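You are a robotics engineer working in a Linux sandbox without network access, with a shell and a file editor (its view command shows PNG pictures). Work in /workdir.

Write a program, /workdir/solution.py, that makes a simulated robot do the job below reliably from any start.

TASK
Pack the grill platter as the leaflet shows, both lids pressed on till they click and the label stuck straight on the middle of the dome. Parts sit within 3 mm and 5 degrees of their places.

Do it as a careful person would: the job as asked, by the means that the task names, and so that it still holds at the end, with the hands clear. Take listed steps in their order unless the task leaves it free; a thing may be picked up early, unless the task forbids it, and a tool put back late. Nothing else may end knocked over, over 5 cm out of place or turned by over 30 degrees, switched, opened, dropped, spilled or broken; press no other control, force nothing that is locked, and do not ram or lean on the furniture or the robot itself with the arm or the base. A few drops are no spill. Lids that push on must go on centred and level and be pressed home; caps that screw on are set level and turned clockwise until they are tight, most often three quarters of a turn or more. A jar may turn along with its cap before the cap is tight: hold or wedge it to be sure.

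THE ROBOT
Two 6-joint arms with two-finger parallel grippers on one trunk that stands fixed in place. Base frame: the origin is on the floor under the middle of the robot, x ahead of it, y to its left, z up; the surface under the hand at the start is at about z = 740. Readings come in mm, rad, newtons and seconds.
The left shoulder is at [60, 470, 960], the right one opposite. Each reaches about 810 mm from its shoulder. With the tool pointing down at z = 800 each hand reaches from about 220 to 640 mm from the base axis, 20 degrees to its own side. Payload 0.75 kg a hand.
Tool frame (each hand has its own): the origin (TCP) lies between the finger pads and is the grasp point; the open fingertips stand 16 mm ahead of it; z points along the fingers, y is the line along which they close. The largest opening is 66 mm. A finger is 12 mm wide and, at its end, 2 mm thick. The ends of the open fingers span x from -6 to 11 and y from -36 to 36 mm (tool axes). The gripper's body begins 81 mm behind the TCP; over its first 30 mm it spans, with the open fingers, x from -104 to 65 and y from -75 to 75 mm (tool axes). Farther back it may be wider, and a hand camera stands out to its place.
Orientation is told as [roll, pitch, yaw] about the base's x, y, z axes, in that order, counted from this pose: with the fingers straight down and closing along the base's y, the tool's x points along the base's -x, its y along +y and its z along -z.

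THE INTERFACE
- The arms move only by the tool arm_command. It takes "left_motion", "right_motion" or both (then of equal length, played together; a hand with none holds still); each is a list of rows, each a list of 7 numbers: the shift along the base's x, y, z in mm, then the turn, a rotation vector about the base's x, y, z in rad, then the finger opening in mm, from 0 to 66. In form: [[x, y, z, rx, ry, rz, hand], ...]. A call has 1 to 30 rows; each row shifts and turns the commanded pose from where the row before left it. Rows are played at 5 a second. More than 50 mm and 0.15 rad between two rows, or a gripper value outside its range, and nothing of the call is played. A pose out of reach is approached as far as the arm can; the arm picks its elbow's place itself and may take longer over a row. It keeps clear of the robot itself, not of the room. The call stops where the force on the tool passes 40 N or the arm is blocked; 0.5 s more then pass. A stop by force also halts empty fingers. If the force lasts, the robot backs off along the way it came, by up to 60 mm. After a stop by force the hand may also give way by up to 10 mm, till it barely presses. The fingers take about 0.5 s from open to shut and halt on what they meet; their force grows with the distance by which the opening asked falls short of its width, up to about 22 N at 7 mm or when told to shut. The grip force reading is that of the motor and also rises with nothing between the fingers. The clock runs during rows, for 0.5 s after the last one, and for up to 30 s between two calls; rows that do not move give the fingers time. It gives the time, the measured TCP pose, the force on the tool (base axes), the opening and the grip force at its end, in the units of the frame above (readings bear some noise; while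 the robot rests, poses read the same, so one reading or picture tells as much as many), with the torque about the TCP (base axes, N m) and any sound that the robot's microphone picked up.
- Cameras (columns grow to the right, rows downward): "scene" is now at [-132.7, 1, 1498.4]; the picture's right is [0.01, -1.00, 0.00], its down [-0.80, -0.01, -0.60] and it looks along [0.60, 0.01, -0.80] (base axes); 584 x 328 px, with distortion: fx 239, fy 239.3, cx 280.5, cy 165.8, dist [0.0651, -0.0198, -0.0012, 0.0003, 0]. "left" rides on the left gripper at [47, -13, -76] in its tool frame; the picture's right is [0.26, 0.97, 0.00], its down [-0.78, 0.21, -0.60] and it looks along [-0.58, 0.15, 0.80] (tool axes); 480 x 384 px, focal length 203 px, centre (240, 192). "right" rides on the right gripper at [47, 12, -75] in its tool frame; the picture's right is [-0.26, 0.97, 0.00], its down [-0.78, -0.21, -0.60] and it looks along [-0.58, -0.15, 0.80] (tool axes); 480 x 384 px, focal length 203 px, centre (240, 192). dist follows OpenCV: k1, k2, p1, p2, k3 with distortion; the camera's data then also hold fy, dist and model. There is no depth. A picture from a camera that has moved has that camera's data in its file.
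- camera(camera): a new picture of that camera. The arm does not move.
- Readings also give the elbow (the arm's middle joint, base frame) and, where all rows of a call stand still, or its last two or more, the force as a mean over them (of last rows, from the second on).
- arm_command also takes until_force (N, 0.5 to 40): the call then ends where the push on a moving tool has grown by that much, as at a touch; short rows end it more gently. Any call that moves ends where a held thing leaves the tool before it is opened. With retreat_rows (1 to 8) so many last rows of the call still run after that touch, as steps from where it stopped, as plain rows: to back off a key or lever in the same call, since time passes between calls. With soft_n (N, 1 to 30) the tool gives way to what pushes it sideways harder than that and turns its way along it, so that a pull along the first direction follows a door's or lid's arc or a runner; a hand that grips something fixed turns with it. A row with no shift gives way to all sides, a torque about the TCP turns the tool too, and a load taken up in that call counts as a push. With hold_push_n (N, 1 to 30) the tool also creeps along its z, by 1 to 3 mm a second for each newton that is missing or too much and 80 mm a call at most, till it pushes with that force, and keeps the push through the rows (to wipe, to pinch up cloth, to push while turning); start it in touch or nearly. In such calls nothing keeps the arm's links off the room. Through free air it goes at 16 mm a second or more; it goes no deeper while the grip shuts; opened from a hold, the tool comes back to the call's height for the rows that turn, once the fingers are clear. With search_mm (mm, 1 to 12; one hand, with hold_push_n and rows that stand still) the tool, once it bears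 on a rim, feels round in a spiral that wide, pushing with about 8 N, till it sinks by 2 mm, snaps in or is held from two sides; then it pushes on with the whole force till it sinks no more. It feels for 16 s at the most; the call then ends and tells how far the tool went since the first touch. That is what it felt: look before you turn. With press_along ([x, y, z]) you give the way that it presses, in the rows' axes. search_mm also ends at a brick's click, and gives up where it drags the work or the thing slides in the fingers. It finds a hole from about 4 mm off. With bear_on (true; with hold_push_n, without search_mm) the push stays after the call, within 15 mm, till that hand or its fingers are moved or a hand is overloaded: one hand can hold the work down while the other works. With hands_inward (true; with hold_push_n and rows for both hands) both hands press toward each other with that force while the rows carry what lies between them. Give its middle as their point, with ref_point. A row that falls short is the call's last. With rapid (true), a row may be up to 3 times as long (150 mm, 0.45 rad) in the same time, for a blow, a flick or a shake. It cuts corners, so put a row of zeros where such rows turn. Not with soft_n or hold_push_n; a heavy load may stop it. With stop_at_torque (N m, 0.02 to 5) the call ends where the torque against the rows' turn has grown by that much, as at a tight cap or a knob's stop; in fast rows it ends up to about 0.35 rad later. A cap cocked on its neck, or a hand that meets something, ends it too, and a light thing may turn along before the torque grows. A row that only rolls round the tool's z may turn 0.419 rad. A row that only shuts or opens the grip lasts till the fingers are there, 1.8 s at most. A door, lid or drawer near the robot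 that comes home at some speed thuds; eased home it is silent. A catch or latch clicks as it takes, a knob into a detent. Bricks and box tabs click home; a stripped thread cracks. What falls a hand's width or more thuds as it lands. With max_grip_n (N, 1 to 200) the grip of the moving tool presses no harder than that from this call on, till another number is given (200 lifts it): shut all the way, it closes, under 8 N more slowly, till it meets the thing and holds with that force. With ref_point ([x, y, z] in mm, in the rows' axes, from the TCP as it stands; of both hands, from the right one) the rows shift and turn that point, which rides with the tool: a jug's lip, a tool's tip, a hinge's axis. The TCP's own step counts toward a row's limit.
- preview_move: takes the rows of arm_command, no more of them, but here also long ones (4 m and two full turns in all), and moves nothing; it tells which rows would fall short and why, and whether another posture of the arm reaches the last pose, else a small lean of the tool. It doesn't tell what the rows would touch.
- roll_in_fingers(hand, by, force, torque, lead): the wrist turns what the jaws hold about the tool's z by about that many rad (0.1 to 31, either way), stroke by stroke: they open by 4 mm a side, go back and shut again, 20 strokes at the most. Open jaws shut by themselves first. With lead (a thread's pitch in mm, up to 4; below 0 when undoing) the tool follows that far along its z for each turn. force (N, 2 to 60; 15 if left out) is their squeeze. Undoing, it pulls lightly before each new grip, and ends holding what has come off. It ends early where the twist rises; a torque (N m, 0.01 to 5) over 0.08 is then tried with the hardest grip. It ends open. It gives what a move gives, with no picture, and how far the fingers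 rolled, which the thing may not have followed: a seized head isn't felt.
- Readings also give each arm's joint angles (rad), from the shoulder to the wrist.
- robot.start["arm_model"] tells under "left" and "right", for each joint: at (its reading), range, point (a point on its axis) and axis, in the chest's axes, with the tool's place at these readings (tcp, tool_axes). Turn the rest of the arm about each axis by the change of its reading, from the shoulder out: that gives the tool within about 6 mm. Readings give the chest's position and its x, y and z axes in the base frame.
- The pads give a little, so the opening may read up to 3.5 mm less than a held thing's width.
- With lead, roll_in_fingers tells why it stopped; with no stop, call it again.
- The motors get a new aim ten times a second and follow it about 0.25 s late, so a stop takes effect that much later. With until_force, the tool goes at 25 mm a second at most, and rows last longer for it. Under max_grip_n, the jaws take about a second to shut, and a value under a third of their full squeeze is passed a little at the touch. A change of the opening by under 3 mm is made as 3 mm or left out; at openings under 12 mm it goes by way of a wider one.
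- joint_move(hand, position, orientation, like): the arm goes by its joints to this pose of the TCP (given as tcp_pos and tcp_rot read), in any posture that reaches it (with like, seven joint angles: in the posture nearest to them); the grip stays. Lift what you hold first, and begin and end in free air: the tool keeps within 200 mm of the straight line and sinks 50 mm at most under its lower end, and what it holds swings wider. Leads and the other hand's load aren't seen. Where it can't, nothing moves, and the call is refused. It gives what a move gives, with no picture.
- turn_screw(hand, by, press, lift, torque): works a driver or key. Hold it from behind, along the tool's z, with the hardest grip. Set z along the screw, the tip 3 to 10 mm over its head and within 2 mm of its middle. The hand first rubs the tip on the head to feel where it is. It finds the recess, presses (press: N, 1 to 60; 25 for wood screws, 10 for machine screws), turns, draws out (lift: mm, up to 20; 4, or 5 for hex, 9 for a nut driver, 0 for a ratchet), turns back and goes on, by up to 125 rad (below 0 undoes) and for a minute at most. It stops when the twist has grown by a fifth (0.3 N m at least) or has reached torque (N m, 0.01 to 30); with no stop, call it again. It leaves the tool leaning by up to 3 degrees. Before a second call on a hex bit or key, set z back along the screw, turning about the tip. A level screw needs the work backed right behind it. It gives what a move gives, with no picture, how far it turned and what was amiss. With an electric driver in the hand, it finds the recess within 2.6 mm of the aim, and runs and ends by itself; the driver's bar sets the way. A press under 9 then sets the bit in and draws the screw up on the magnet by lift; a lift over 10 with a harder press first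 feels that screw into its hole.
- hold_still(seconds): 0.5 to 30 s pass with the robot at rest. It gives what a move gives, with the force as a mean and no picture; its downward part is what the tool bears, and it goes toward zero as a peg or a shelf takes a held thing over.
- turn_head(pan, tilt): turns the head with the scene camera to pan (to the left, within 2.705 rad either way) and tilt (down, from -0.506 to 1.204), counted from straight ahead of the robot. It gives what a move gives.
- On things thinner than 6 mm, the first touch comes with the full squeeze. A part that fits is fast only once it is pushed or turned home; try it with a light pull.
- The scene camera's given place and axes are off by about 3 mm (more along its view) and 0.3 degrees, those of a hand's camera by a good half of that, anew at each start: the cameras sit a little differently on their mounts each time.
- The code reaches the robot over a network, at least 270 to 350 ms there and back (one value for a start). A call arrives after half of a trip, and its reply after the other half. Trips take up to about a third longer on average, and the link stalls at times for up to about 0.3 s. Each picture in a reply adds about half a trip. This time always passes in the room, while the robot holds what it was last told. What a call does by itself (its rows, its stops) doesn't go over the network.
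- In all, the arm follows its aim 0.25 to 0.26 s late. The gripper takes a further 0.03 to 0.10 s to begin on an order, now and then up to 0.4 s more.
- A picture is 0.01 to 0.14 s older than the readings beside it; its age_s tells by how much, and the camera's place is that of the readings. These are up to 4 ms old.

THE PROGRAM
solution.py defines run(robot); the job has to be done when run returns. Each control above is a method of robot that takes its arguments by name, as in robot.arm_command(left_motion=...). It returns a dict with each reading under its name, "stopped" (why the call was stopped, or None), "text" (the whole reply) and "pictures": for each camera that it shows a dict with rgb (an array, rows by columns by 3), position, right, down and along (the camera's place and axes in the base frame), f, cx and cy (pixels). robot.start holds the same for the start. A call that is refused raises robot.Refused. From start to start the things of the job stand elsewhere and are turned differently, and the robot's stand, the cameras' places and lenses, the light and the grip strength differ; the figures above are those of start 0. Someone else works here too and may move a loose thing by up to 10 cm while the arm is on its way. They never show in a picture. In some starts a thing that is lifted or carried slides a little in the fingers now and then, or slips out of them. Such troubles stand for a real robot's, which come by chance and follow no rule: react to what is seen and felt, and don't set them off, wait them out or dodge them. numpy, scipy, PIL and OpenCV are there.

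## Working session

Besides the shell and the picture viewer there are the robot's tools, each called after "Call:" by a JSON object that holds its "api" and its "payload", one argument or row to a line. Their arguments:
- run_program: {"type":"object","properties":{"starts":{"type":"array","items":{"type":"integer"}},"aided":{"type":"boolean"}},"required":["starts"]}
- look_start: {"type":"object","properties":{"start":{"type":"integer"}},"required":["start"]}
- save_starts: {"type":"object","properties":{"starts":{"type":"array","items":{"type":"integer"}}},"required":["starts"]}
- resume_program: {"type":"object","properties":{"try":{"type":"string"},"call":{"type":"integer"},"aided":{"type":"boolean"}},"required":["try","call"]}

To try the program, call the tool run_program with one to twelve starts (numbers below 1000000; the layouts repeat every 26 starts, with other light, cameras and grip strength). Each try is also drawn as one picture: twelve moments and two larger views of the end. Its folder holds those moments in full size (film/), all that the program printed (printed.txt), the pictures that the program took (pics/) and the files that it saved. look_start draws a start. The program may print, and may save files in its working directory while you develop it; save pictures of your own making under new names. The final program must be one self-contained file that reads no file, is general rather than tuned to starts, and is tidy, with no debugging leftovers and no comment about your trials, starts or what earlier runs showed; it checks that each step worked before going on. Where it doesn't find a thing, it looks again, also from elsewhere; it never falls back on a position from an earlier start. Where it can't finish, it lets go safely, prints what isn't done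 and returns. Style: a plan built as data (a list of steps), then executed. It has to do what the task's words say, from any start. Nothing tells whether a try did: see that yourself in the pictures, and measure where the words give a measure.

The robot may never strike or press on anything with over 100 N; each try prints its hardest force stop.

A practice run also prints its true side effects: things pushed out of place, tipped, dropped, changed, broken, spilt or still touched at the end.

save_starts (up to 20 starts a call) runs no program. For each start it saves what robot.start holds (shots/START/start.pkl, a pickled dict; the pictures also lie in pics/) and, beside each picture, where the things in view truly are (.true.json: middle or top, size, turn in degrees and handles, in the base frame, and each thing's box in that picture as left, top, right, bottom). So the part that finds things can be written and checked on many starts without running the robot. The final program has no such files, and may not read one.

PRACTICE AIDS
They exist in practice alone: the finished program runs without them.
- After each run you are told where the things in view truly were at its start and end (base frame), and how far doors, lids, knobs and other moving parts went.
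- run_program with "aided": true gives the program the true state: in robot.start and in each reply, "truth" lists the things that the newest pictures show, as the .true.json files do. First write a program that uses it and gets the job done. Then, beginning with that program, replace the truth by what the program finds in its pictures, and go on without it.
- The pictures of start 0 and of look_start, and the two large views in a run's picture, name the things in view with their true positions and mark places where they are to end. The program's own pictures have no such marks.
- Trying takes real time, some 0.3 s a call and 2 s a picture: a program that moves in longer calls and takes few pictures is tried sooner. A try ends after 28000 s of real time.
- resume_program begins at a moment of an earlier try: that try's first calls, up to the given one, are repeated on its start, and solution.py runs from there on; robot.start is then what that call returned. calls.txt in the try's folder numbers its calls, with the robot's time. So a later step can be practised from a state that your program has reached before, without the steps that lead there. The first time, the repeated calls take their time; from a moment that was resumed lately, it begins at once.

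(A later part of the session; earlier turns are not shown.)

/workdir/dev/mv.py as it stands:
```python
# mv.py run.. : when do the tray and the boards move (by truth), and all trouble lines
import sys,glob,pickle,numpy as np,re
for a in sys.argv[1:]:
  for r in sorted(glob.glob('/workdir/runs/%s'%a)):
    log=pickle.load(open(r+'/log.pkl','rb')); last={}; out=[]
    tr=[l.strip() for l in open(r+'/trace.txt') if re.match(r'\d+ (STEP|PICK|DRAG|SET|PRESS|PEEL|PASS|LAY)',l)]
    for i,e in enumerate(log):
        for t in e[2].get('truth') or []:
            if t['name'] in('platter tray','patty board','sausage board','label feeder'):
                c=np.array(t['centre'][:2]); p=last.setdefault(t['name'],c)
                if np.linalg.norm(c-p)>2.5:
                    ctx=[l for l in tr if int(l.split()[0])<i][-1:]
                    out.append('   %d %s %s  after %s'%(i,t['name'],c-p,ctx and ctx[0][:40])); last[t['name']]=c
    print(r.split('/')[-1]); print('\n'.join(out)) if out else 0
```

Call:
{"api": "run_program", "payload": {
  "starts": [25,33,35,36,37,38,40,41,42,43,45,46],
  "aided": true
}}

```text
start 25: the program ran to its end; ended at 1286 s after 523 calls; force stops 0; side effects: none; picture: runs/041_start25/film.png
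truly, at the start (base frame, mm): platter tray middle [504.0, 202.0, 753.0], turned -92.0 degrees; plain patty middle [312.0, -49.0, 757.0], turned -91.0 degrees; cheese-topped patty middle [402.0, -51.0, 758.0], turned -91.0 degrees; plain patty middle [310.0, -134.0, 757.0], turned -91.0 degrees; cheese-topped patty middle [400.0, -136.0, 758.0], turned -91.0 degrees; plain patty middle [308.0, -219.0, 757.0], turned -91.0 degrees; cheese-topped patty middle [398.0, -221.0, 758.0], turned -91.0 degrees; beef sausage middle [278.0, 277.0, 759.0], turned -89.0 degrees; beef sausage middle [279.0, 137.0, 759.0], turned -89.0 degrees; beef sausage middle [328.0, 277.0, 759.0], turned -89.0 degrees; beef sausage middle [329.0, 137.0, 759.0], turned -89.0 degrees; butter cup middle [508.0, -10.0, 756.0], turned -97.0 degrees; platter label middle [583.0, -137.0, 815.0], turned -118.0 degrees; cup lid middle [581.0, -8.0, 745.0], turned -89.0 degrees; clear dome lid middle [432.0, 557.0, 771.0], turned 12.0 degrees; patty board middle [355.0, -135.0, 744.0], turned -91.0 degrees
truly, at the end (base frame, mm): platter tray middle [504.0, 200.0, 753.0], turned -92.0 degrees; plain patty middle [577.0, 301.0, 753.0], turned 87.0 degrees; cheese-topped patty middle [507.0, 304.0, 754.0], turned -92.0 degrees; plain patty middle [438.0, 306.0, 753.0], turned 87.0 degrees; cheese-topped patty middle [571.0, 94.0, 754.0], turned -93.0 degrees; plain patty middle [501.0, 97.0, 753.0], turned -92.0 degrees; cheese-topped patty middle [430.0, 99.0, 754.0], turned 89.0 degrees; beef sausage middle [590.0, 197.0, 755.0], turned -92.0 degrees; beef sausage middle [555.0, 198.0, 755.0], turned -92.0 degrees; beef sausage middle [417.0, 203.0, 755.0], turned -92.0 degrees; beef sausage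 middle [454.0, 202.0, 755.0], turned -92.0 degrees; platter label middle [503.0, 200.0, 803.0], turned -92.0 degrees; cup lid middle [504.0, 201.0, 774.0], turned -102.0 degrees; clear dome lid middle [504.0, 200.0, 789.0], turned 88.0 degrees; sausage board middle [304.0, 207.0, 744.0], turned -89.0 degrees
Trying to pack a plain patty: the plain patty isn't where it should be
The label is 0.9 mm and 0.2 degrees off its place.
The platter is packed.

start 33: the program ran to its end; ended at 1258 s after 501 calls; force stops 0; side effects: none; picture: runs/041_start33/film.png
truly, at the start (base frame, mm): platter tray middle [490.0, 220.0, 753.0], turned -90.0 degrees; plain patty middle [307.0, -51.0, 757.0], turned -93.0 degrees; cheese-topped patty middle [397.0, -55.0, 758.0], turned -93.0 degrees; plain patty middle [304.0, -136.0, 757.0], turned -93.0 degrees; cheese-topped patty middle [393.0, -140.0, 758.0], turned -93.0 degrees; plain patty middle [300.0, -221.0, 757.0], turned -93.0 degrees; cheese-topped patty middle [390.0, -225.0, 758.0], turned -93.0 degrees; beef sausage middle [282.0, 238.0, 759.0], turned -90.0 degrees; beef sausage middle [283.0, 98.0, 759.0], turned -90.0 degrees; beef sausage middle [332.0, 238.0, 759.0], turned -90.0 degrees; beef sausage middle [333.0, 98.0, 759.0], turned -90.0 degrees; butter cup middle [513.0, -73.0, 756.0], turned -101.0 degrees; platter label middle [571.0, -166.0, 815.0], turned -88.0 degrees; cup lid middle [595.0, -6.0, 745.0], turned -110.0 degrees; clear dome lid middle [456.0, 545.0, 771.0], turned 8.0 degrees; sausage board middle [307.0, 168.0, 744.0], turned -90.0 degrees
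truly, at the end (base frame, mm): platter tray middle [491.0, 219.0, 753.0], turned -91.0 degrees; plain patty middle [562.0, 321.0, 753.0], turned 89.0 degrees; cheese-topped patty middle [492.0, 323.0, 754.0], turned -90.0 degrees; plain patty middle [423.0, 322.0, 753.0], turned 89.0 degrees; cheese-topped patty middle [560.0, 114.0, 754.0], turned -90.0 degrees; plain patty middle [490.0, 116.0, 753.0], turned 85.0 degrees; cheese-topped patty middle [419.0, 114.0, 754.0], turned 179.0 degrees; beef sausage middle [577.0, 217.0, 755.0], turned -91.0 degrees; beef sausage middle [543.0, 218.0, 755.0], turned -91.0 degrees; beef sausage middle [405.0, 219.0, 755.0], turned -90.0 degrees; beef sausage middle [441.0, 220.0, 755.0], turned -91.0 degrees; platter label middle [491.0, 219.0, 803.0], turned -91.0 degrees; cup lid middle [492.0, 218.0, 774.0], turned -119.0 degrees; clear dome lid middle [491.0, 219.0, 789.0], turned 89.0 degrees; sausage board middle [307.0, 168.0, 744.0], turned -90.0 degrees
Trying to pack a plain patty: the plain patty isn't where it should be
The label is 0.3 mm and 0.0 degrees off its place.
The platter is packed.

start 35: the program ran to its end; ended at 1279 s after 512 calls; force stops 0; side effects: none; picture: runs/041_start35/film.png
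truly, at the start (base frame, mm): platter tray middle [512.0, 193.0, 753.0], turned -90.0 degrees; plain patty middle [316.0, -55.0, 757.0], turned -97.0 degrees; cheese-topped patty middle [405.0, -66.0, 758.0], turned -97.0 degrees; plain patty middle [305.0, -139.0, 757.0], turned -97.0 degrees; cheese-topped patty middle [394.0, -150.0, 758.0], turned -97.0 degrees; plain patty middle [295.0, -224.0, 757.0], turned -97.0 degrees; cheese-topped patty middle [384.0, -235.0, 758.0], turned -97.0 degrees; beef sausage middle [283.0, 245.0, 759.0], turned -92.0 degrees; beef sausage middle [278.0, 105.0, 759.0], turned -92.0 degrees; beef sausage middle [333.0, 243.0, 759.0], turned -92.0 degrees; beef sausage middle [328.0, 103.0, 759.0], turned -92.0 degrees; butter cup middle [506.0, -49.0, 756.0], turned -83.0 degrees; platter label middle [516.0, -212.0, 815.0], turned -64.0 degrees; cup lid middle [626.0, -21.0, 745.0], turned -78.0 degrees; clear dome lid middle [438.0, 551.0, 771.0], turned -18.0 degrees; patty board middle [350.0, -145.0, 744.0], turned -97.0 degrees
truly, at the end (base frame, mm): platter tray middle [510.0, 194.0, 753.0], turned -90.0 degrees; plain patty middle [580.0, 299.0, 753.0], turned -91.0 degrees; cheese-topped patty middle [510.0, 299.0, 754.0], turned -89.0 degrees; plain patty middle [439.0, 298.0, 753.0], turned 89.0 degrees; cheese-topped patty middle [580.0, 90.0, 754.0], turned -90.0 degrees; plain patty middle [510.0, 90.0, 753.0], turned 91.0 degrees; cheese-topped patty middle [440.0, 90.0, 754.0], turned 179.0 degrees; beef sausage middle [596.0, 195.0, 755.0], turned -90.0 degrees; beef sausage middle [560.0, 195.0, 755.0], turned -90.0 degrees; beef sausage middle [423.0, 195.0, 755.0], turned -90.0 degrees; beef sausage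 middle [459.0, 194.0, 755.0], turned -90.0 degrees; platter label middle [509.0, 193.0, 803.0], turned -90.0 degrees; cup lid middle [509.0, 195.0, 774.0], turned -92.0 degrees; clear dome lid middle [510.0, 194.0, 789.0], turned -90.0 degrees; sausage board middle [306.0, 174.0, 744.0], turned -92.0 degrees
The label is 0.8 mm and 0.0 degrees off its place.
The platter is packed.

start 36: the program ran to its end; ended at 1205 s after 485 calls; force stops 0; side effects: none; picture: runs/041_start36/film.png
truly, at the start (base frame, mm): platter tray middle [493.0, 200.0, 753.0], turned -90.0 degrees; plain patty middle [327.0, -29.0, 757.0], turned -91.0 degrees; cheese-topped patty middle [417.0, -30.0, 758.0], turned -91.0 degrees; plain patty middle [327.0, -114.0, 757.0], turned -91.0 degrees; cheese-topped patty middle [417.0, -115.0, 758.0], turned -91.0 degrees; plain patty middle [326.0, -199.0, 757.0], turned -91.0 degrees; cheese-topped patty middle [416.0, -200.0, 758.0], turned -91.0 degrees; beef sausage middle [275.0, 291.0, 759.0], turned -93.0 degrees; beef sausage middle [267.0, 151.0, 759.0], turned -93.0 degrees; beef sausage middle [325.0, 288.0, 759.0], turned -93.0 degrees; beef sausage middle [317.0, 148.0, 759.0], turned -93.0 degrees; butter cup middle [512.0, -27.0, 756.0], turned -82.0 degrees; platter label middle [587.0, -154.0, 815.0], turned -80.0 degrees; cup lid middle [595.0, -27.0, 745.0], turned -92.0 degrees; clear dome lid middle [457.0, 576.0, 771.0], turned 12.0 degrees; patty board middle [372.0, -114.0, 744.0], turned -91.0 degrees
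truly, at the end (base frame, mm): platter tray middle [493.0, 200.0, 753.0], turned -90.0 degrees; plain patty middle [563.0, 304.0, 753.0], turned 89.0 degrees; cheese-topped patty middle [494.0, 305.0, 754.0], turned -90.0 degrees; plain patty middle [423.0, 304.0, 753.0], turned 89.0 degrees; cheese-topped patty middle [564.0, 96.0, 754.0], turned -89.0 degrees; plain patty middle [491.0, 95.0, 753.0], turned -90.0 degrees; cheese-topped patty middle [422.0, 97.0, 754.0], turned 0.0 degrees; beef sausage middle [580.0, 199.0, 755.0], turned -91.0 degrees; beef sausage middle [544.0, 201.0, 755.0], turned -90.0 degrees; beef sausage middle [406.0, 201.0, 755.0], turned -90.0 degrees; beef sausage middle [442.0, 200.0, 755.0], turned -90.0 degrees; platter label middle [491.0, 200.0, 803.0], turned -90.0 degrees; cup lid middle [492.0, 201.0, 774.0], turned -106.0 degrees; clear dome lid middle [493.0, 200.0, 789.0], turned 90.0 degrees; sausage board middle [296.0, 220.0, 744.0], turned -93.0 degrees
The label is 1.3 mm and 0.0 degrees off its place.
The platter is packed.

start 37: the program ran to its end; ended at 1149 s after 462 calls; force stops 0; side effects: none; picture: runs/041_start37/film.png
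truly, at the start (base frame, mm): platter tray middle [519.0, 38.0, 753.0], turned -90.0 degrees; plain patty middle [341.0, -219.0, 757.0], turned -88.0 degrees; cheese-topped patty middle [431.0, -216.0, 758.0], turned -88.0 degrees; plain patty middle [344.0, -304.0, 757.0], turned -88.0 degrees; cheese-topped patty middle [434.0, -301.0, 758.0], turned -88.0 degrees; plain patty middle [348.0, -389.0, 757.0], turned -88.0 degrees; cheese-topped patty middle [437.0, -385.0, 758.0], turned -88.0 degrees; beef sausage middle [307.0, 152.0, 759.0], turned -91.0 degrees; beef sausage middle [306.0, 12.0, 759.0], turned -91.0 degrees; beef sausage middle [357.0, 151.0, 759.0], turned -91.0 degrees; beef sausage middle [356.0, 11.0, 759.0], turned -91.0 degrees; butter cup middle [549.0, -192.0, 756.0], turned -86.0 degrees; platter label middle [542.0, -336.0, 815.0], turned -83.0 degrees; cup lid middle [644.0, -207.0, 745.0], turned -102.0 degrees; clear dome lid middle [503.0, 411.0, 771.0], turned 0.0 degrees; patty board middle [389.0, -302.0, 744.0], turned -88.0 degrees
truly, at the end (base frame, mm): platter tray middle [519.0, 39.0, 753.0], turned -90.0 degrees; plain patty middle [588.0, 145.0, 753.0], turned -89.0 degrees; cheese-topped patty middle [518.0, 143.0, 754.0], turned -89.0 degrees; plain patty middle [450.0, 142.0, 753.0], turned 97.0 degrees; cheese-topped patty middle [590.0, -64.0, 754.0], turned -90.0 degrees; plain patty middle [520.0, -65.0, 753.0], turned -90.0 degrees; cheese-topped patty middle [451.0, -66.0, 754.0], turned 90.0 degrees; beef sausage middle [605.0, 39.0, 755.0], turned 90.0 degrees; beef sausage middle [570.0, 37.0, 755.0], turned -89.0 degrees; beef sausage middle [433.0, 38.0, 755.0], turned -89.0 degrees; beef sausage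 middle [468.0, 39.0, 755.0], turned -89.0 degrees; butter cup middle [519.0, 40.0, 760.0], turned -30.0 degrees; platter label middle [542.0, -336.0, 815.0], turned -83.0 degrees; cup lid middle [519.0, 40.0, 774.0], turned -52.0 degrees; clear dome lid middle [503.0, 411.0, 771.0], turned 0.0 degrees; patty board middle [389.0, -302.0, 744.0], turned -88.0 degrees
Trying to close the butter cup: the cup lid isn't where it should be
Trying to close the dome: the dome isn't where it should be
Trying to close the dome: the dome isn't where it should be
Trying to close the dome: the dome isn't where it should be
Trying to close the dome: the dome isn't where it should be
Trying to close the dome: the dome isn't where it should be
Trying to close the dome: the dome isn't where it should be
Not done: close the dome; stick the label on; smooth the label; check the label

start 38: the program ran to its end; ended at 1284 s after 512 calls; force stops 0; side effects: none; picture: runs/041_start38/film.png
truly, at the start (base frame, mm): platter tray middle [516.0, 217.0, 753.0], turned -91.0 degrees; plain patty middle [321.0, -40.0, 757.0], turned -97.0 degrees; cheese-topped patty middle [410.0, -51.0, 758.0], turned -97.0 degrees; plain patty middle [311.0, -125.0, 757.0], turned -97.0 degrees; cheese-topped patty middle [400.0, -135.0, 758.0], turned -97.0 degrees; plain patty middle [301.0, -209.0, 757.0], turned -97.0 degrees; cheese-topped patty middle [390.0, -219.0, 758.0], turned -97.0 degrees; beef sausage middle [284.0, 276.0, 759.0], turned -93.0 degrees; beef sausage middle [276.0, 137.0, 759.0], turned -93.0 degrees; beef sausage middle [334.0, 274.0, 759.0], turned -93.0 degrees; beef sausage middle [326.0, 134.0, 759.0], turned -93.0 degrees; butter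 cup middle [516.0, 7.0, 756.0], turned -81.0 degrees; platter label middle [559.0, -180.0, 815.0], turned -66.0 degrees; cup lid middle [599.0, -5.0, 745.0], turned -82.0 degrees; clear dome lid middle [445.0, 571.0, 771.0], turned -16.0 degrees; patty board middle [355.0, -130.0, 744.0], turned -97.0 degrees
truly, at the end (base frame, mm): platter tray middle [517.0, 215.0, 753.0], turned -91.0 degrees; plain patty middle [588.0, 318.0, 753.0], turned -91.0 degrees; cheese-topped patty middle [519.0, 321.0, 754.0], turned -91.0 degrees; plain patty middle [450.0, 320.0, 753.0], turned 89.0 degrees; cheese-topped patty middle [585.0, 110.0, 754.0], turned -91.0 degrees; plain patty middle [516.0, 111.0, 753.0], turned 89.0 degrees; cheese-topped patty middle [447.0, 113.0, 754.0], turned 91.0 degrees; beef sausage middle [603.0, 214.0, 755.0], turned -91.0 degrees; beef sausage middle [567.0, 214.0, 755.0], turned -91.0 degrees; beef sausage middle [431.0, 217.0, 755.0], turned -91.0 degrees; beef sausage middle [467.0, 217.0, 755.0], turned -91.0 degrees; platter label middle [516.0, 216.0, 803.0], turned -91.0 degrees; cup lid middle [517.0, 215.0, 774.0], turned -95.0 degrees; clear dome lid middle [517.0, 215.0, 789.0], turned -91.0 degrees; sausage board middle [305.0, 205.0, 744.0], turned -93.0 degrees
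Trying to pack a plain patty: the plain patty isn't where it should be
The label is 1.2 mm and 0.1 degrees off its place.
The platter is packed.

start 40: the program ran to its end; ended at 1568 s after 633 calls; force stops 0; side effects: none; picture: runs/041_start40/film.png
truly, at the start (base frame, mm): platter tray middle [518.0, 58.0, 753.0], turned -91.0 degrees; plain patty middle [342.0, -212.0, 757.0], turned -81.0 degrees; cheese-topped patty middle [431.0, -197.0, 758.0], turned -81.0 degrees; plain patty middle [356.0, -296.0, 757.0], turned -81.0 degrees; cheese-topped patty middle [445.0, -281.0, 758.0], turned -81.0 degrees; plain patty middle [370.0, -380.0, 757.0], turned -81.0 degrees; cheese-topped patty middle [458.0, -365.0, 758.0], turned -81.0 degrees; beef sausage middle [305.0, 149.0, 759.0], turned -89.0 degrees; beef sausage middle [308.0, 9.0, 759.0], turned -89.0 degrees; beef sausage middle [355.0, 150.0, 759.0], turned -89.0 degrees; beef sausage middle [358.0, 10.0, 759.0], turned -89.0 degrees; butter cup middle [564.0, -166.0, 756.0], turned -88.0 degrees; platter label middle [665.0, -336.0, 815.0], turned -62.0 degrees; cup lid middle [684.0, -162.0, 745.0], turned -119.0 degrees; clear dome lid middle [509.0, 385.0, 771.0], turned 1.0 degrees; patty board middle [400.0, -289.0, 744.0], turned -81.0 degrees
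truly, at the end (base frame, mm): platter tray middle [515.0, 59.0, 753.0], turned -92.0 degrees; plain patty middle [589.0, 161.0, 753.0], turned -94.0 degrees; cheese-topped patty middle [442.0, -41.0, 754.0], turned -3.0 degrees; plain patty middle [448.0, 166.0, 753.0], turned -93.0 degrees; cheese-topped patty middle [519.0, 164.0, 754.0], turned 89.0 degrees; plain patty middle [511.0, -45.0, 753.0], turned -92.0 degrees; cheese-topped patty middle [581.0, -47.0, 754.0], turned -96.0 degrees; beef sausage middle [600.0, 56.0, 755.0], turned 89.0 degrees; beef sausage middle [564.0, 58.0, 755.0], turned -91.0 degrees; beef sausage middle [430.0, 62.0, 755.0], turned -92.0 degrees; beef sausage middle [465.0, 61.0, 755.0], turned -92.0 degrees; butter cup middle [514.0, 60.0, 760.0], turned -91.0 degrees; platter label middle [517.0, 59.0, 803.0], turned -92.0 degrees; cup lid middle [514.0, 60.0, 774.0], turned -103.0 degrees; clear dome lid middle [515.0, 59.0, 789.0], turned 88.0 degrees; patty board middle [400.0, -289.0, 744.0], turned -81.0 degrees
Trying to pack a cheese patty: the left arm was stopped: stopped in row 9 (left hand): the held thing left the tool; the commanded pose is now the measured one
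Trying to pack a cheese patty: the left arm was stopped: stopped in row 8 (left hand): the held thing left the tool; the commanded pose is now the measured one
The label is 1.3 mm and 0.4 degrees off its place.
The platter is packed.

start 41: the program ran to its end; ended at 1481 s after 586 calls; force stops 0; side effects: none; picture: runs/041_start41/film.png
truly, at the start (base frame, mm): platter tray middle [523.0, 202.0, 753.0], turned -96.0 degrees; plain patty middle [307.0, -85.0, 757.0], turned -93.0 degrees; cheese-topped patty middle [396.0, -90.0, 758.0], turned -93.0 degrees; plain patty middle [302.0, -169.0, 757.0], turned -93.0 degrees; cheese-topped patty middle [392.0, -175.0, 758.0], turned -93.0 degrees; plain patty middle [297.0, -254.0, 757.0], turned -93.0 degrees; cheese-topped patty middle [387.0, -259.0, 758.0], turned -93.0 degrees; beef sausage middle [275.0, 210.0, 759.0], turned -90.0 degrees; beef sausage middle [276.0, 70.0, 759.0], turned -90.0 degrees; beef sausage middle [325.0, 211.0, 759.0], turned -90.0 degrees; beef sausage middle [326.0, 71.0, 759.0], turned -90.0 degrees; butter cup middle [514.0, -51.0, 756.0], turned -95.0 degrees; platter label middle [630.0, -159.0, 815.0], turned -110.0 degrees; cup lid middle [598.0, -35.0, 745.0], turned -116.0 degrees; clear dome lid middle [464.0, 536.0, 771.0], turned 2.0 degrees; sausage board middle [300.0, 141.0, 744.0], turned -90.0 degrees
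truly, at the end (base frame, mm): platter tray middle [525.0, 203.0, 753.0], turned -96.0 degrees; plain patty middle [606.0, 300.0, 753.0], turned -96.0 degrees; cheese-topped patty middle [537.0, 305.0, 754.0], turned -96.0 degrees; plain patty middle [467.0, 313.0, 753.0], turned 85.0 degrees; cheese-topped patty middle [583.0, 92.0, 754.0], turned 85.0 degrees; plain patty middle [515.0, 99.0, 753.0], turned 84.0 degrees; cheese-topped patty middle [443.0, 107.0, 754.0], turned 84.0 degrees; beef sausage middle [610.0, 191.0, 755.0], turned -96.0 degrees; beef sausage middle [576.0, 196.0, 755.0], turned -96.0 degrees; beef sausage middle [438.0, 212.0, 755.0], turned -96.0 degrees; beef sausage middle [475.0, 209.0, 755.0], turned -96.0 degrees; platter label middle [524.0, 203.0, 803.0], turned -96.0 degrees; cup lid middle [524.0, 204.0, 774.0], turned -122.0 degrees; clear dome lid middle [525.0, 203.0, 789.0], turned 84.0 degrees; patty board middle [347.0, -172.0, 744.0], turned -93.0 degrees
The label is 1.0 mm and 0.1 degrees off its place.
The platter is packed.

start 42: the program ran to its end; ended at 1354 s after 532 calls; force stops 0; side effects: none; picture: runs/041_start42/film.png
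truly, at the start (base frame, mm): platter tray middle [513.0, 187.0, 753.0], turned -93.0 degrees; plain patty middle [300.0, -83.0, 757.0], turned -89.0 degrees; cheese-topped patty middle [390.0, -81.0, 758.0], turned -89.0 degrees; plain patty middle [302.0, -168.0, 757.0], turned -89.0 degrees; cheese-topped patty middle [392.0, -166.0, 758.0], turned -89.0 degrees; plain patty middle [305.0, -253.0, 757.0], turned -89.0 degrees; cheese-topped patty middle [394.0, -251.0, 758.0], turned -89.0 degrees; beef sausage middle [282.0, 278.0, 759.0], turned -90.0 degrees; beef sausage middle [283.0, 138.0, 759.0], turned -90.0 degrees; beef sausage middle [332.0, 279.0, 759.0], turned -90.0 degrees; beef sausage middle [333.0, 139.0, 759.0], turned -90.0 degrees; butter cup middle [521.0, -19.0, 756.0], turned -88.0 degrees; platter label middle [542.0, -217.0, 815.0], turned -88.0 degrees; cup lid middle [604.0, -40.0, 745.0], turned -89.0 degrees; clear dome lid middle [431.0, 536.0, 771.0], turned 5.0 degrees; sausage board middle [308.0, 209.0, 744.0], turned -90.0 degrees
truly, at the end (base frame, mm): platter tray middle [510.0, 186.0, 753.0], turned -93.0 degrees; plain patty middle [586.0, 286.0, 753.0], turned -94.0 degrees; cheese-topped patty middle [516.0, 291.0, 754.0], turned -93.0 degrees; plain patty middle [445.0, 293.0, 753.0], turned 86.0 degrees; cheese-topped patty middle [575.0, 79.0, 754.0], turned 88.0 degrees; plain patty middle [506.0, 81.0, 753.0], turned 86.0 degrees; cheese-topped patty middle [435.0, 86.0, 754.0], turned -2.0 degrees; beef sausage middle [596.0, 183.0, 755.0], turned -92.0 degrees; beef sausage middle [561.0, 183.0, 755.0], turned -93.0 degrees; beef sausage middle [424.0, 190.0, 755.0], turned -93.0 degrees; beef sausage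 middle [461.0, 188.0, 755.0], turned -93.0 degrees; platter label middle [511.0, 186.0, 803.0], turned -92.0 degrees; cup lid middle [509.0, 186.0, 774.0], turned -110.0 degrees; clear dome lid middle [510.0, 186.0, 789.0], turned 87.0 degrees; sausage board middle [308.0, 209.0, 744.0], turned -90.0 degrees; patty board middle [347.0, -167.0, 744.0], turned -89.0 degrees
Trying to pack a cheese patty: the right arm was stopped: stopped in row 7 (right hand): the held thing left the tool; the commanded pose is now the measured one
The label is 1.0 mm and 0.4 degrees off its place.
The platter is packed.

start 43: the program ran to its end; ended at 1148 s after 445 calls; force stops 0; side effects: none; picture: runs/041_start43/film.png
truly, at the start (base frame, mm): platter tray middle [496.0, 220.0, 753.0], turned -88.0 degrees; plain patty middle [290.0, -27.0, 757.0], turned -87.0 degrees; cheese-topped patty middle [380.0, -23.0, 758.0], turned -87.0 degrees; plain patty middle [294.0, -112.0, 757.0], turned -87.0 degrees; cheese-topped patty middle [384.0, -108.0, 758.0], turned -87.0 degrees; plain patty middle [298.0, -197.0, 757.0], turned -87.0 degrees; cheese-topped patty middle [388.0, -192.0, 758.0], turned -87.0 degrees; beef sausage middle [270.0, 268.0, 759.0], turned -92.0 degrees; beef sausage middle [266.0, 128.0, 759.0], turned -92.0 degrees; beef sausage middle [320.0, 266.0, 759.0], turned -92.0 degrees; beef sausage middle [316.0, 126.0, 759.0], turned -92.0 degrees; butter cup middle [511.0, 9.0, 756.0], turned -92.0 degrees; platter label middle [529.0, -202.0, 815.0], turned -121.0 degrees; cup lid middle [492.0, -78.0, 745.0], turned -91.0 degrees; clear dome lid middle [430.0, 556.0, 771.0], turned 7.0 degrees; patty board middle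 [339.0, -110.0, 744.0], turned -87.0 degrees
truly, at the end (base frame, mm): platter tray middle [495.0, 221.0, 753.0], turned -88.0 degrees; plain patty middle [561.0, 327.0, 753.0], turned 91.0 degrees; cheese-topped patty middle [490.0, 326.0, 754.0], turned -87.0 degrees; plain patty middle [421.0, 322.0, 753.0], turned 90.0 degrees; cheese-topped patty middle [569.0, 120.0, 754.0], turned -88.0 degrees; plain patty middle [500.0, 116.0, 753.0], turned -88.0 degrees; cheese-topped patty middle [429.0, 113.0, 754.0], turned 2.0 degrees; beef sausage middle [581.0, 223.0, 755.0], turned -88.0 degrees; beef sausage middle [546.0, 222.0, 755.0], turned -88.0 degrees; beef sausage middle [409.0, 217.0, 755.0], turned -88.0 degrees; beef sausage middle [445.0, 219.0, 755.0], turned -88.0 degrees; platter label middle [495.0, 220.0, 803.0], turned -88.0 degrees; cup lid middle [494.0, 221.0, 774.0], turned -103.0 degrees; clear dome lid middle [495.0, 221.0, 789.0], turned 92.0 degrees; sausage board middle [293.0, 197.0, 744.0], turned -92.0 degrees
The label is 0.8 mm and 0.2 degrees off its place.
The platter is packed.

start 45: the program ran to its end; ended at 1229 s after 501 calls; force stops 0; side effects: none; picture: runs/041_start45/film.png
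truly, at the start (base frame, mm): platter tray middle [502.0, 197.0, 753.0], turned -82.0 degrees; plain patty middle [321.0, -51.0, 757.0], turned -88.0 degrees; cheese-topped patty middle [411.0, -48.0, 758.0], turned -88.0 degrees; plain patty middle [324.0, -136.0, 757.0], turned -88.0 degrees; cheese-topped patty middle [414.0, -133.0, 758.0], turned -88.0 degrees; plain patty middle [326.0, -221.0, 757.0], turned -88.0 degrees; cheese-topped patty middle [416.0, -218.0, 758.0], turned -88.0 degrees; beef sausage middle [273.0, 264.0, 759.0], turned -92.0 degrees; beef sausage middle [270.0, 124.0, 759.0], turned -92.0 degrees; beef sausage middle [323.0, 262.0, 759.0], turned -92.0 degrees; beef sausage middle [320.0, 122.0, 759.0], turned -92.0 degrees; butter cup middle [510.0, -28.0, 756.0], turned -90.0 degrees; platter label middle [645.0, -177.0, 815.0], turned -83.0 degrees; cup lid middle [598.0, -34.0, 745.0], turned -99.0 degrees; clear dome lid middle [454.0, 526.0, 771.0], turned 1.0 degrees; sausage board middle [296.0, 193.0, 744.0], turned -92.0 degrees
truly, at the end (base frame, mm): platter tray middle [502.0, 198.0, 753.0], turned -83.0 degrees; plain patty middle [558.0, 310.0, 753.0], turned 98.0 degrees; cheese-topped patty middle [489.0, 303.0, 754.0], turned -82.0 degrees; plain patty middle [419.0, 293.0, 753.0], turned 98.0 degrees; cheese-topped patty middle [586.0, 104.0, 754.0], turned -83.0 degrees; plain patty middle [516.0, 95.0, 753.0], turned 98.0 degrees; cheese-topped patty middle [446.0, 86.0, 754.0], turned -172.0 degrees; beef sausage middle [588.0, 209.0, 755.0], turned -83.0 degrees; beef sausage middle [552.0, 205.0, 755.0], turned -82.0 degrees; beef sausage middle [416.0, 188.0, 755.0], turned -82.0 degrees; beef sausage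 middle [452.0, 192.0, 755.0], turned -82.0 degrees; platter label middle [503.0, 198.0, 803.0], turned -82.0 degrees; cup lid middle [501.0, 199.0, 774.0], turned -118.0 degrees; clear dome lid middle [502.0, 198.0, 789.0], turned -83.0 degrees; sausage board middle [296.0, 193.0, 744.0], turned -92.0 degrees
The label is 1.1 mm and 1.0 degrees off its place.
The platter is packed.

start 46: the program ran to its end; ended at 1140 s after 466 calls; force stops 0; side effects: none; picture: runs/041_start46/film.png
truly, at the start (base frame, mm): platter tray middle [493.0, 200.0, 753.0], turned -90.0 degrees; plain patty middle [324.0, -24.0, 757.0], turned -93.0 degrees; cheese-topped patty middle [414.0, -28.0, 758.0], turned -93.0 degrees; plain patty middle [320.0, -109.0, 757.0], turned -93.0 degrees; cheese-topped patty middle [410.0, -113.0, 758.0], turned -93.0 degrees; plain patty middle [316.0, -193.0, 757.0], turned -93.0 degrees; cheese-topped patty middle [406.0, -198.0, 758.0], turned -93.0 degrees; beef sausage middle [275.0, 286.0, 759.0], turned -87.0 degrees; beef sausage middle [283.0, 146.0, 759.0], turned -87.0 degrees; beef sausage middle [325.0, 289.0, 759.0], turned -87.0 degrees; beef sausage middle [333.0, 149.0, 759.0], turned -87.0 degrees; butter cup middle [511.0, -48.0, 756.0], turned -91.0 degrees; platter label middle [672.0, -104.0, 815.0], turned -99.0 degrees; cup lid middle [592.0, -45.0, 745.0], turned -85.0 degrees; clear dome lid middle [434.0, 534.0, 771.0], turned 8.0 degrees; patty board middle [365.0, -111.0, 744.0], turned -93.0 degrees
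truly, at the end (base frame, mm): platter tray middle [494.0, 198.0, 753.0], turned -90.0 degrees; plain patty middle [564.0, 303.0, 753.0], turned 90.0 degrees; cheese-topped patty middle [494.0, 303.0, 754.0], turned -90.0 degrees; plain patty middle [423.0, 302.0, 753.0], turned 90.0 degrees; cheese-topped patty middle [564.0, 94.0, 754.0], turned -90.0 degrees; plain patty middle [494.0, 94.0, 753.0], turned -90.0 degrees; cheese-topped patty middle [424.0, 95.0, 754.0], turned 180.0 degrees; beef sausage middle [580.0, 198.0, 755.0], turned -90.0 degrees; beef sausage middle [544.0, 198.0, 755.0], turned -90.0 degrees; beef sausage middle [407.0, 198.0, 755.0], turned -90.0 degrees; beef sausage middle [444.0, 198.0, 755.0], turned -90.0 degrees; butter cup middle [495.0, 199.0, 760.0], turned -113.0 degrees; platter label middle [494.0, 199.0, 803.0], turned -90.0 degrees; cup lid middle [495.0, 199.0, 774.0], turned -106.0 degrees; clear dome lid middle [494.0, 198.0, 789.0], turned 90.0 degrees; sausage board middle [304.0, 217.0, 744.0], turned -87.0 degrees
The label is 0.7 mm and 0.1 degrees off its place.
The platter is packed.
```

```bash
cd /workdir; python dev/score.py 041 | cut -c1-210; python dev/mv.py '041*' | grep -B1 '^ '; awk '/STEP 12/{p=1} p' runs/041_start37/trace.txt | grep -v ' ease ' | cut -c1-170 | head -70
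```

```text
041_start25 pla 0.8/-1 0.5/-1 1.1/0 | che 0.6/0 0.8/-1 0.6/1 | beesau 0.4/0 0.4/0 0.6/0 0.7/0 | butcup 1.0/0@760 | cuplid 1.0/0@774 | clelid 0.0/0@789 | plalab 1.0/0@803
041_start33 pla 1.1/0 2.2/0 1.3/-4 | che 0.8/1 0.9/1 2.2/0 | beesau 0.7/0 1.3/0 1.6/1 0.7/0 | butcup 1.4/0@760 | cuplid 1.4/0@774 | clelid 0.0/0@789 | plalab 0.0/0@803
041_start35 pla 1.0/-1 1.0/-1 0.0/1 | che 1.0/1 0.0/0 0.0/-1 | beesau 1.1/0 1.2/0 1.1/0 0.3/0 | butcup 1.4/0@760 | cuplid 1.4/0@774 | clelid 0.0/0@789 | plalab 1.4/0@803
041_start36 pla 0.0/-1 0.0/-1 2.2/0 | che 1.4/0 1.0/1 1.4/0 | beesau 1.1/-1 1.0/0 1.1/0 0.3/0 | butcup 1.4/0@760 | cuplid 1.4/0@774 | clelid 0.0/0@789 | plalab 2.0/0@803
041_start37 pla 2.2/1 1.4/7 1.0/0 | che 1.0/1 1.4/0 2.2/0 | beesau 0.5/0 2.0/1 1.1/1 0.3/1 | butcup 1.0/0@760 | cuplid 1.0/0@774 | clelid 372.3/-90@771 | plalab 375.7/7@815  BAD ['lid', 'label']
041_start38 pla 0.8/0 1.2/0 0.8/0 | che 2.0/0 0.3/0 2.0/2 | beesau 0.7/0 0.7/0 0.7/0 1.3/0 | butcup 0.0/0@760 | cuplid 0.0/0@774 | clelid 0.0/0@789 | plalab 1.4/0@803
041_start40 pla 0.7/-2 0.9/-1 0.4/0 | che 1.6/-1 1.1/1 0.5/-4 | beesau 1.4/1 1.8/1 1.4/0 0.7/0 | butcup 1.4/0@760 | cuplid 1.4/0@774 | clelid 0.0/0@789 | plalab 2.0/0@803
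041_start41 pla 1.0/0 1.1/1 1.0/0 | che 1.8/0 0.8/1 1.5/0 | beesau 3.1/0 1.8/0 1.0/0 0.8/0 | butcup 1.4/0@760 | cuplid 1.4/0@774 | clelid 0.0/0@789 | plalab 1.0/0@803  BAD ['sausage']
041_start42 pla 0.7/-1 0.7/-1 1.8/-1 | che 1.3/0 0.7/1 0.4/1 | beesau 1.6/1 0.5/0 0.7/0 1.8/0 | butcup 1.0/0@760 | cuplid 1.0/0@774 | clelid 0.0/0@789 | plalab 1.0/1@803
041_start43 pla 0.5/-1 0.6/-2 1.7/0 | che 1.7/1 0.6/0 1.7/0 | beesau 1.1/0 0.8/0 1.1/0 0.7/0 | butcup 1.0/0@760 | cuplid 1.0/0@774 | clelid 0.0/0@789 | plalab 1.0/0@803
041_start45 pla 0.8/1 0.9/1 1.3/1 | che 1.8/1 2.0/0 0.8/1 | beesau 0.5/0 0.9/1 0.6/1 0.4/1 | butcup 1.4/0@760 | cuplid 1.4/0@774 | clelid 0.0/0@789 | plalab 1.0/1@803
041_start46 pla 1.0/0 1.0/0 0.0/0 | che 1.0/0 0.0/0 1.0/0 | beesau 0.5/0 0.7/0 0.5/0 0.7/0 | butcup 1.4/0@760 | cuplid 1.4/0@774 | clelid 0.0/0@789 | plalab 1.0/0@803
041_start40
   158 platter tray [-3.  1.]  after 143 PICK left cheese patty [442.7 -43.3 
   318 sausage board [-6.  0.]  after 310 PICK left sausage [354.0 150.2 740.0
--
041_start42
   481 platter tray [-3. -1.]  after 459 LAY_LABEL t 1157.9
323 STEP 12 close the butter cup t 761.0
323 PICK right cup lid [643.6 -212.3 740.0] tilt 37 stretch 0.915
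  325 look r [  0.7   0.7   1.5] [ -0.0  -0.1   0.3] fee29/81 cup122/122
  327 look r [  0.0   0.0   0.0] [  0.0   0.0   0.0] fee9/56 cup0/145
TROUBLE the cup lid isn't where it should be
   334 found cup lid [712.0 -244.0 740.0] 0 truth [ -2.0   7.0] z[740.0, 751.0] yaw -101 tilt 0
  337 look r [  0.3   0.0   0.3] [  0.0  -0.1  -0.0] cup74/75
  337 look r [  0.8   0.7   2.5] [  0.1  -0.3   0.0] cup76/78
  337 look r [  1.5   1.5   4.8] [  0.3  -0.5   0.0] cup81/82
  338 look r [ -1.7  -0.5  -3.6] [ -0.1   0.5  -0.1] cup76/77
338 DRAG right [709.2 -242.7 740.0] [-68.9  57.9   0.0] tilt 37
  341 look r [  0.4  -0.3   0.5] [ -0.1  -0.1   0.1] cup62/63
    344 press 2.5 miss [  1.8   0.7   1.3] F [ -8.0  -4.6   6.2] clicks 0 
  347 look r [  0.0   0.0   0.0] [  0.0   0.0   0.0] cup0/63
  347 look r [  0.5  -0.8   0.4] [  0.1  -0.0  -0.2] cup83/84
  347 look r [  0.2  -0.3   0.3] [  0.1  -0.0  -0.1] cup83/84
  347 look r [ -0.1   0.2   0.2] [  0.1   0.0  -0.0] cup83/84
    350 press 2.5 miss [  1.8   1.6   1.3] F [ -5.0  -3.2   5.0] clicks 0 
  353 look r [  0.0   0.0   0.0] [  0.0   0.0   0.0] cup0/58
  353 look r [  0.7  -0.8   0.5] [  0.1  -0.0  -0.2] cup79/79
  353 look r [  0.3  -0.3   0.4] [  0.1  -0.0  -0.1] cup79/79
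  353 look r [ -0.1   0.2   0.2] [  0.1   0.0  -0.1] cup79/79
    356 press 2.5 miss [  1.6   0.8   0.7] F [ -5.3  -3.2   5.0] clicks 0 
  359 look r [ -0.6   1.6  -0.1] [  0.1  -0.0   0.2] tra20/20 cup0/63
  359 look r [ -0.5   1.5   0.4] [  0.1  -0.0   0.2] tra17/17 cup74/78
  359 look r [ -0.6   1.5   0.3] [  0.1  -0.0   0.2] tra20/20 cup73/75
  359 look r [ -0.8   1.6   0.2] [  0.1   0.0   0.2] tra17/17 cup72/75
   went [-63.2  53.5  -0.0] truth [ -0.0   5.3] z[740.0, 751.0] yaw -101 tilt 0
359 PICK right cup lid [646.0 -189.3 740.0] tilt 37 stretch 0.912
  362 look r [  0.7   0.6   1.0] [  0.0  -0.1   0.3] fee42/87 cup121/121
  364 look r [ -0.2  -0.5   0.1] [ -0.1   0.1   0.0] tra31/36 cup123/150
  369 look r [  0.1  -0.3   0.2] [ -0.0  -0.0  -0.0] tra30/30 cup93/125
  369 look r [  0.2  -0.3   0.2] [ -0.0  -0.0  -0.0] tra41/41 cup93/125
   held gap 55.9 [  0.1   0.1   0.5] [ -0.2  -0.1   0.0] truth [  0.7   5.7] z[774.0, 785.0] yaw -101 tilt 0
  371 look r [ -0.0   0.3   0.6] [  0.2   0.2  -0.3] tra116/119 cup83/124 dom43/44
  371 look r [  0.0   0.3   0.6] [  0.2   0.2  -0.3] tra117/123 cup77/125 dom43/44
  373 look r [  0.6   0.5   0.3] [  0.2  -0.2   0.2] tra124/143 cup83/126
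  373 look r [  0.6   0.6   0.3] [  0.2  -0.2   0.1] tra127/145 cup82/127
  375 look r [ -0.2   0.1   0.0] [  0.0   0.0  -0.0] tra139/154 cup98/126 dom16/17
  375 look r [ -0.1   0.1  -0.0] [  0.0   0.0  -0.0] tra137/151 cup89/126 dom16/17
  381 look r [  0.1  -0.0   0.0] [ -0.0  -0.0   0.0] tra168/182 cup112/142 dom28/30
381 SET cup lid off [ -0.8  -0.6   1.0] truth [ -1.0   4.8] z[769.0, 780.0] yaw -52 tilt 0 | tray truth [ -2.7   4.2] 
381 PRESS_HOME t 906.6
  386 look l [ -0.9  -0.1   0.6] [  0.1   0.2  -0.1] tra162/176 cup111/130
  388 look l [  0.1   0.2   0.4] [  0.1   0.0   0.0] tra134/142 cup104/119
    390 press 2 miss [  1.4  -1.3   0.7] F [ -2.9   4.1   3.9] clicks 0 
    391 press 5 miss [  0.8  -1.2   1.2] F [ -1.8   2.7  10.7] clicks 0 
    392 press 8 miss [  0.8  -1.4   2.5] F [ -5.0   3.1  15.0] clicks 1 
393 STEP 13 check the packing t 939.4
  395 look l [  0.5  -0.4  -0.6] [ -0.1  -0.0  -0.0] tra308/317 cup35/42
  400 look r [  1.1  -0.3  -0.5] [  0.2  -0.0  -0.3] tra294/300 cup41/45 dom11/11
400 STEP 14 close the dome t 959.9
400 PICK left dome [508.8 405.8 740.0] tilt 15 stretch 0.909
  405 look l [  0.1   1.1   1.5] [  0.3  -0.1   0.0] tra58/81 cup19/20 dom115/227
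  407 look l [  0.7   0.6   1.9] [  0.2  -0.2  -0.0] tra42/56 cup24/25 dom51/128
TROUBLE the dome isn't where it should be
   414 found dome [494.7 406.2 740.0] 182 truth [  8.3   4.8] z[740.0, 802.0] yaw 0 tilt 0
  416 look l [  0.1  -4.2   0.9] [ -1.0  -0.0   0.7] tra35/46 che2/11 dom137/279
  416 look l [  0.1  -4.1   1.4] [ -1.0  -0.0   0.6] tra31/46 che3/11 dom126/278
  416 look l [  0.1  -4.1   1.4] [ -1.0  -0.0   0.6] tra35/46 che3/10 dom139/283
416 PICK left dome [486.2 394.7 763.8] tilt 16 stretch 0.865
  419 look l [ -0.1   0.9  -0.5] [  0.2   0.0  -0.1] tra63/86 cup22/22 dom60/208
TROUBLE the dome isn't where it should be
   424 found dome [496.0 406.5 740.0] 182 truth [  7.0   4.5] z[740.0, 802.0] yaw 0 tilt 0
  426 look l [  0.1  -4.1   0.7] [ -1.0   0.0   0.7] tra31/46 che3/12 dom121/274
  426 look l [  0.1  -4.0   1.3] [ -1.0  -0.0   0.6] tra31/46 che2/11 dom127/276
  426 look l [  0.2  -3.9   1.4] [ -1.0  -0.1   0.6] tra31/45 che2/12 dom145/284
426 PICK left dome [485.6 393.1 765.2] tilt 17 stretch 0.871
  429 look l [  0.0   1.0  -0.5] [  0.3  -0.0  -0.1] tra67/88 cup22/22 dom57/213
TROUBLE the dome isn't where it should be
```

```bash
cd /workdir && cat dev/fit.py; python dev/fit.py 041_start37 2 1.4 405 407 416 419
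```

```text
# fit.py run cols scale [map=red] [cx,y,w,h] [-p] idx.. : re-fit and draw (-p: the prior)
exec(open('/workdir/dev/fl.py').read()); A=sys.argv[1:]; R=Run(A[0]); ims=[]; mp=crop=None
for a in A[3:]:
    if a.startswith('map='): mp=a[4:] or None
    elif a[0]=='c': crop=list(map(int,a[1:].split(','))) if a[1:] else None
    elif a.isdigit():
        a=str(min(R.fits,key=lambda i:abs(i-int(a)-.1))); w,arm,v,sp=R.setup(int(a)); f=w.fit_to(arm,v,(sp if '-p' not in A else ()))
        print(a,' '.join('%s%d/%d'%(t.kind[:3],*f.support[t]) for t in f.support if f.support[t][1]>5)); ims.append(overlay(f,float(A[2]),mp,crop,a))
sheet(ims,int(A[1]),'/workdir/pics/m.png')
405 tra58/81 fee31/32 pla21/27 pla8/8 che14/17 che11/11 sau17/17 sau16/18 cup19/20 dom115/227
407 tra42/53 fee30/34 pla18/28 che15/20 che9/10 sau13/15 sau13/16 cup24/25 dom52/130
416 tra32/46 che3/11 dom144/283
419 tra63/86 fee30/32 pla23/26 pla9/9 che25/28 che11/13 sau17/18 sau17/20 cup22/22 dom59/208
```

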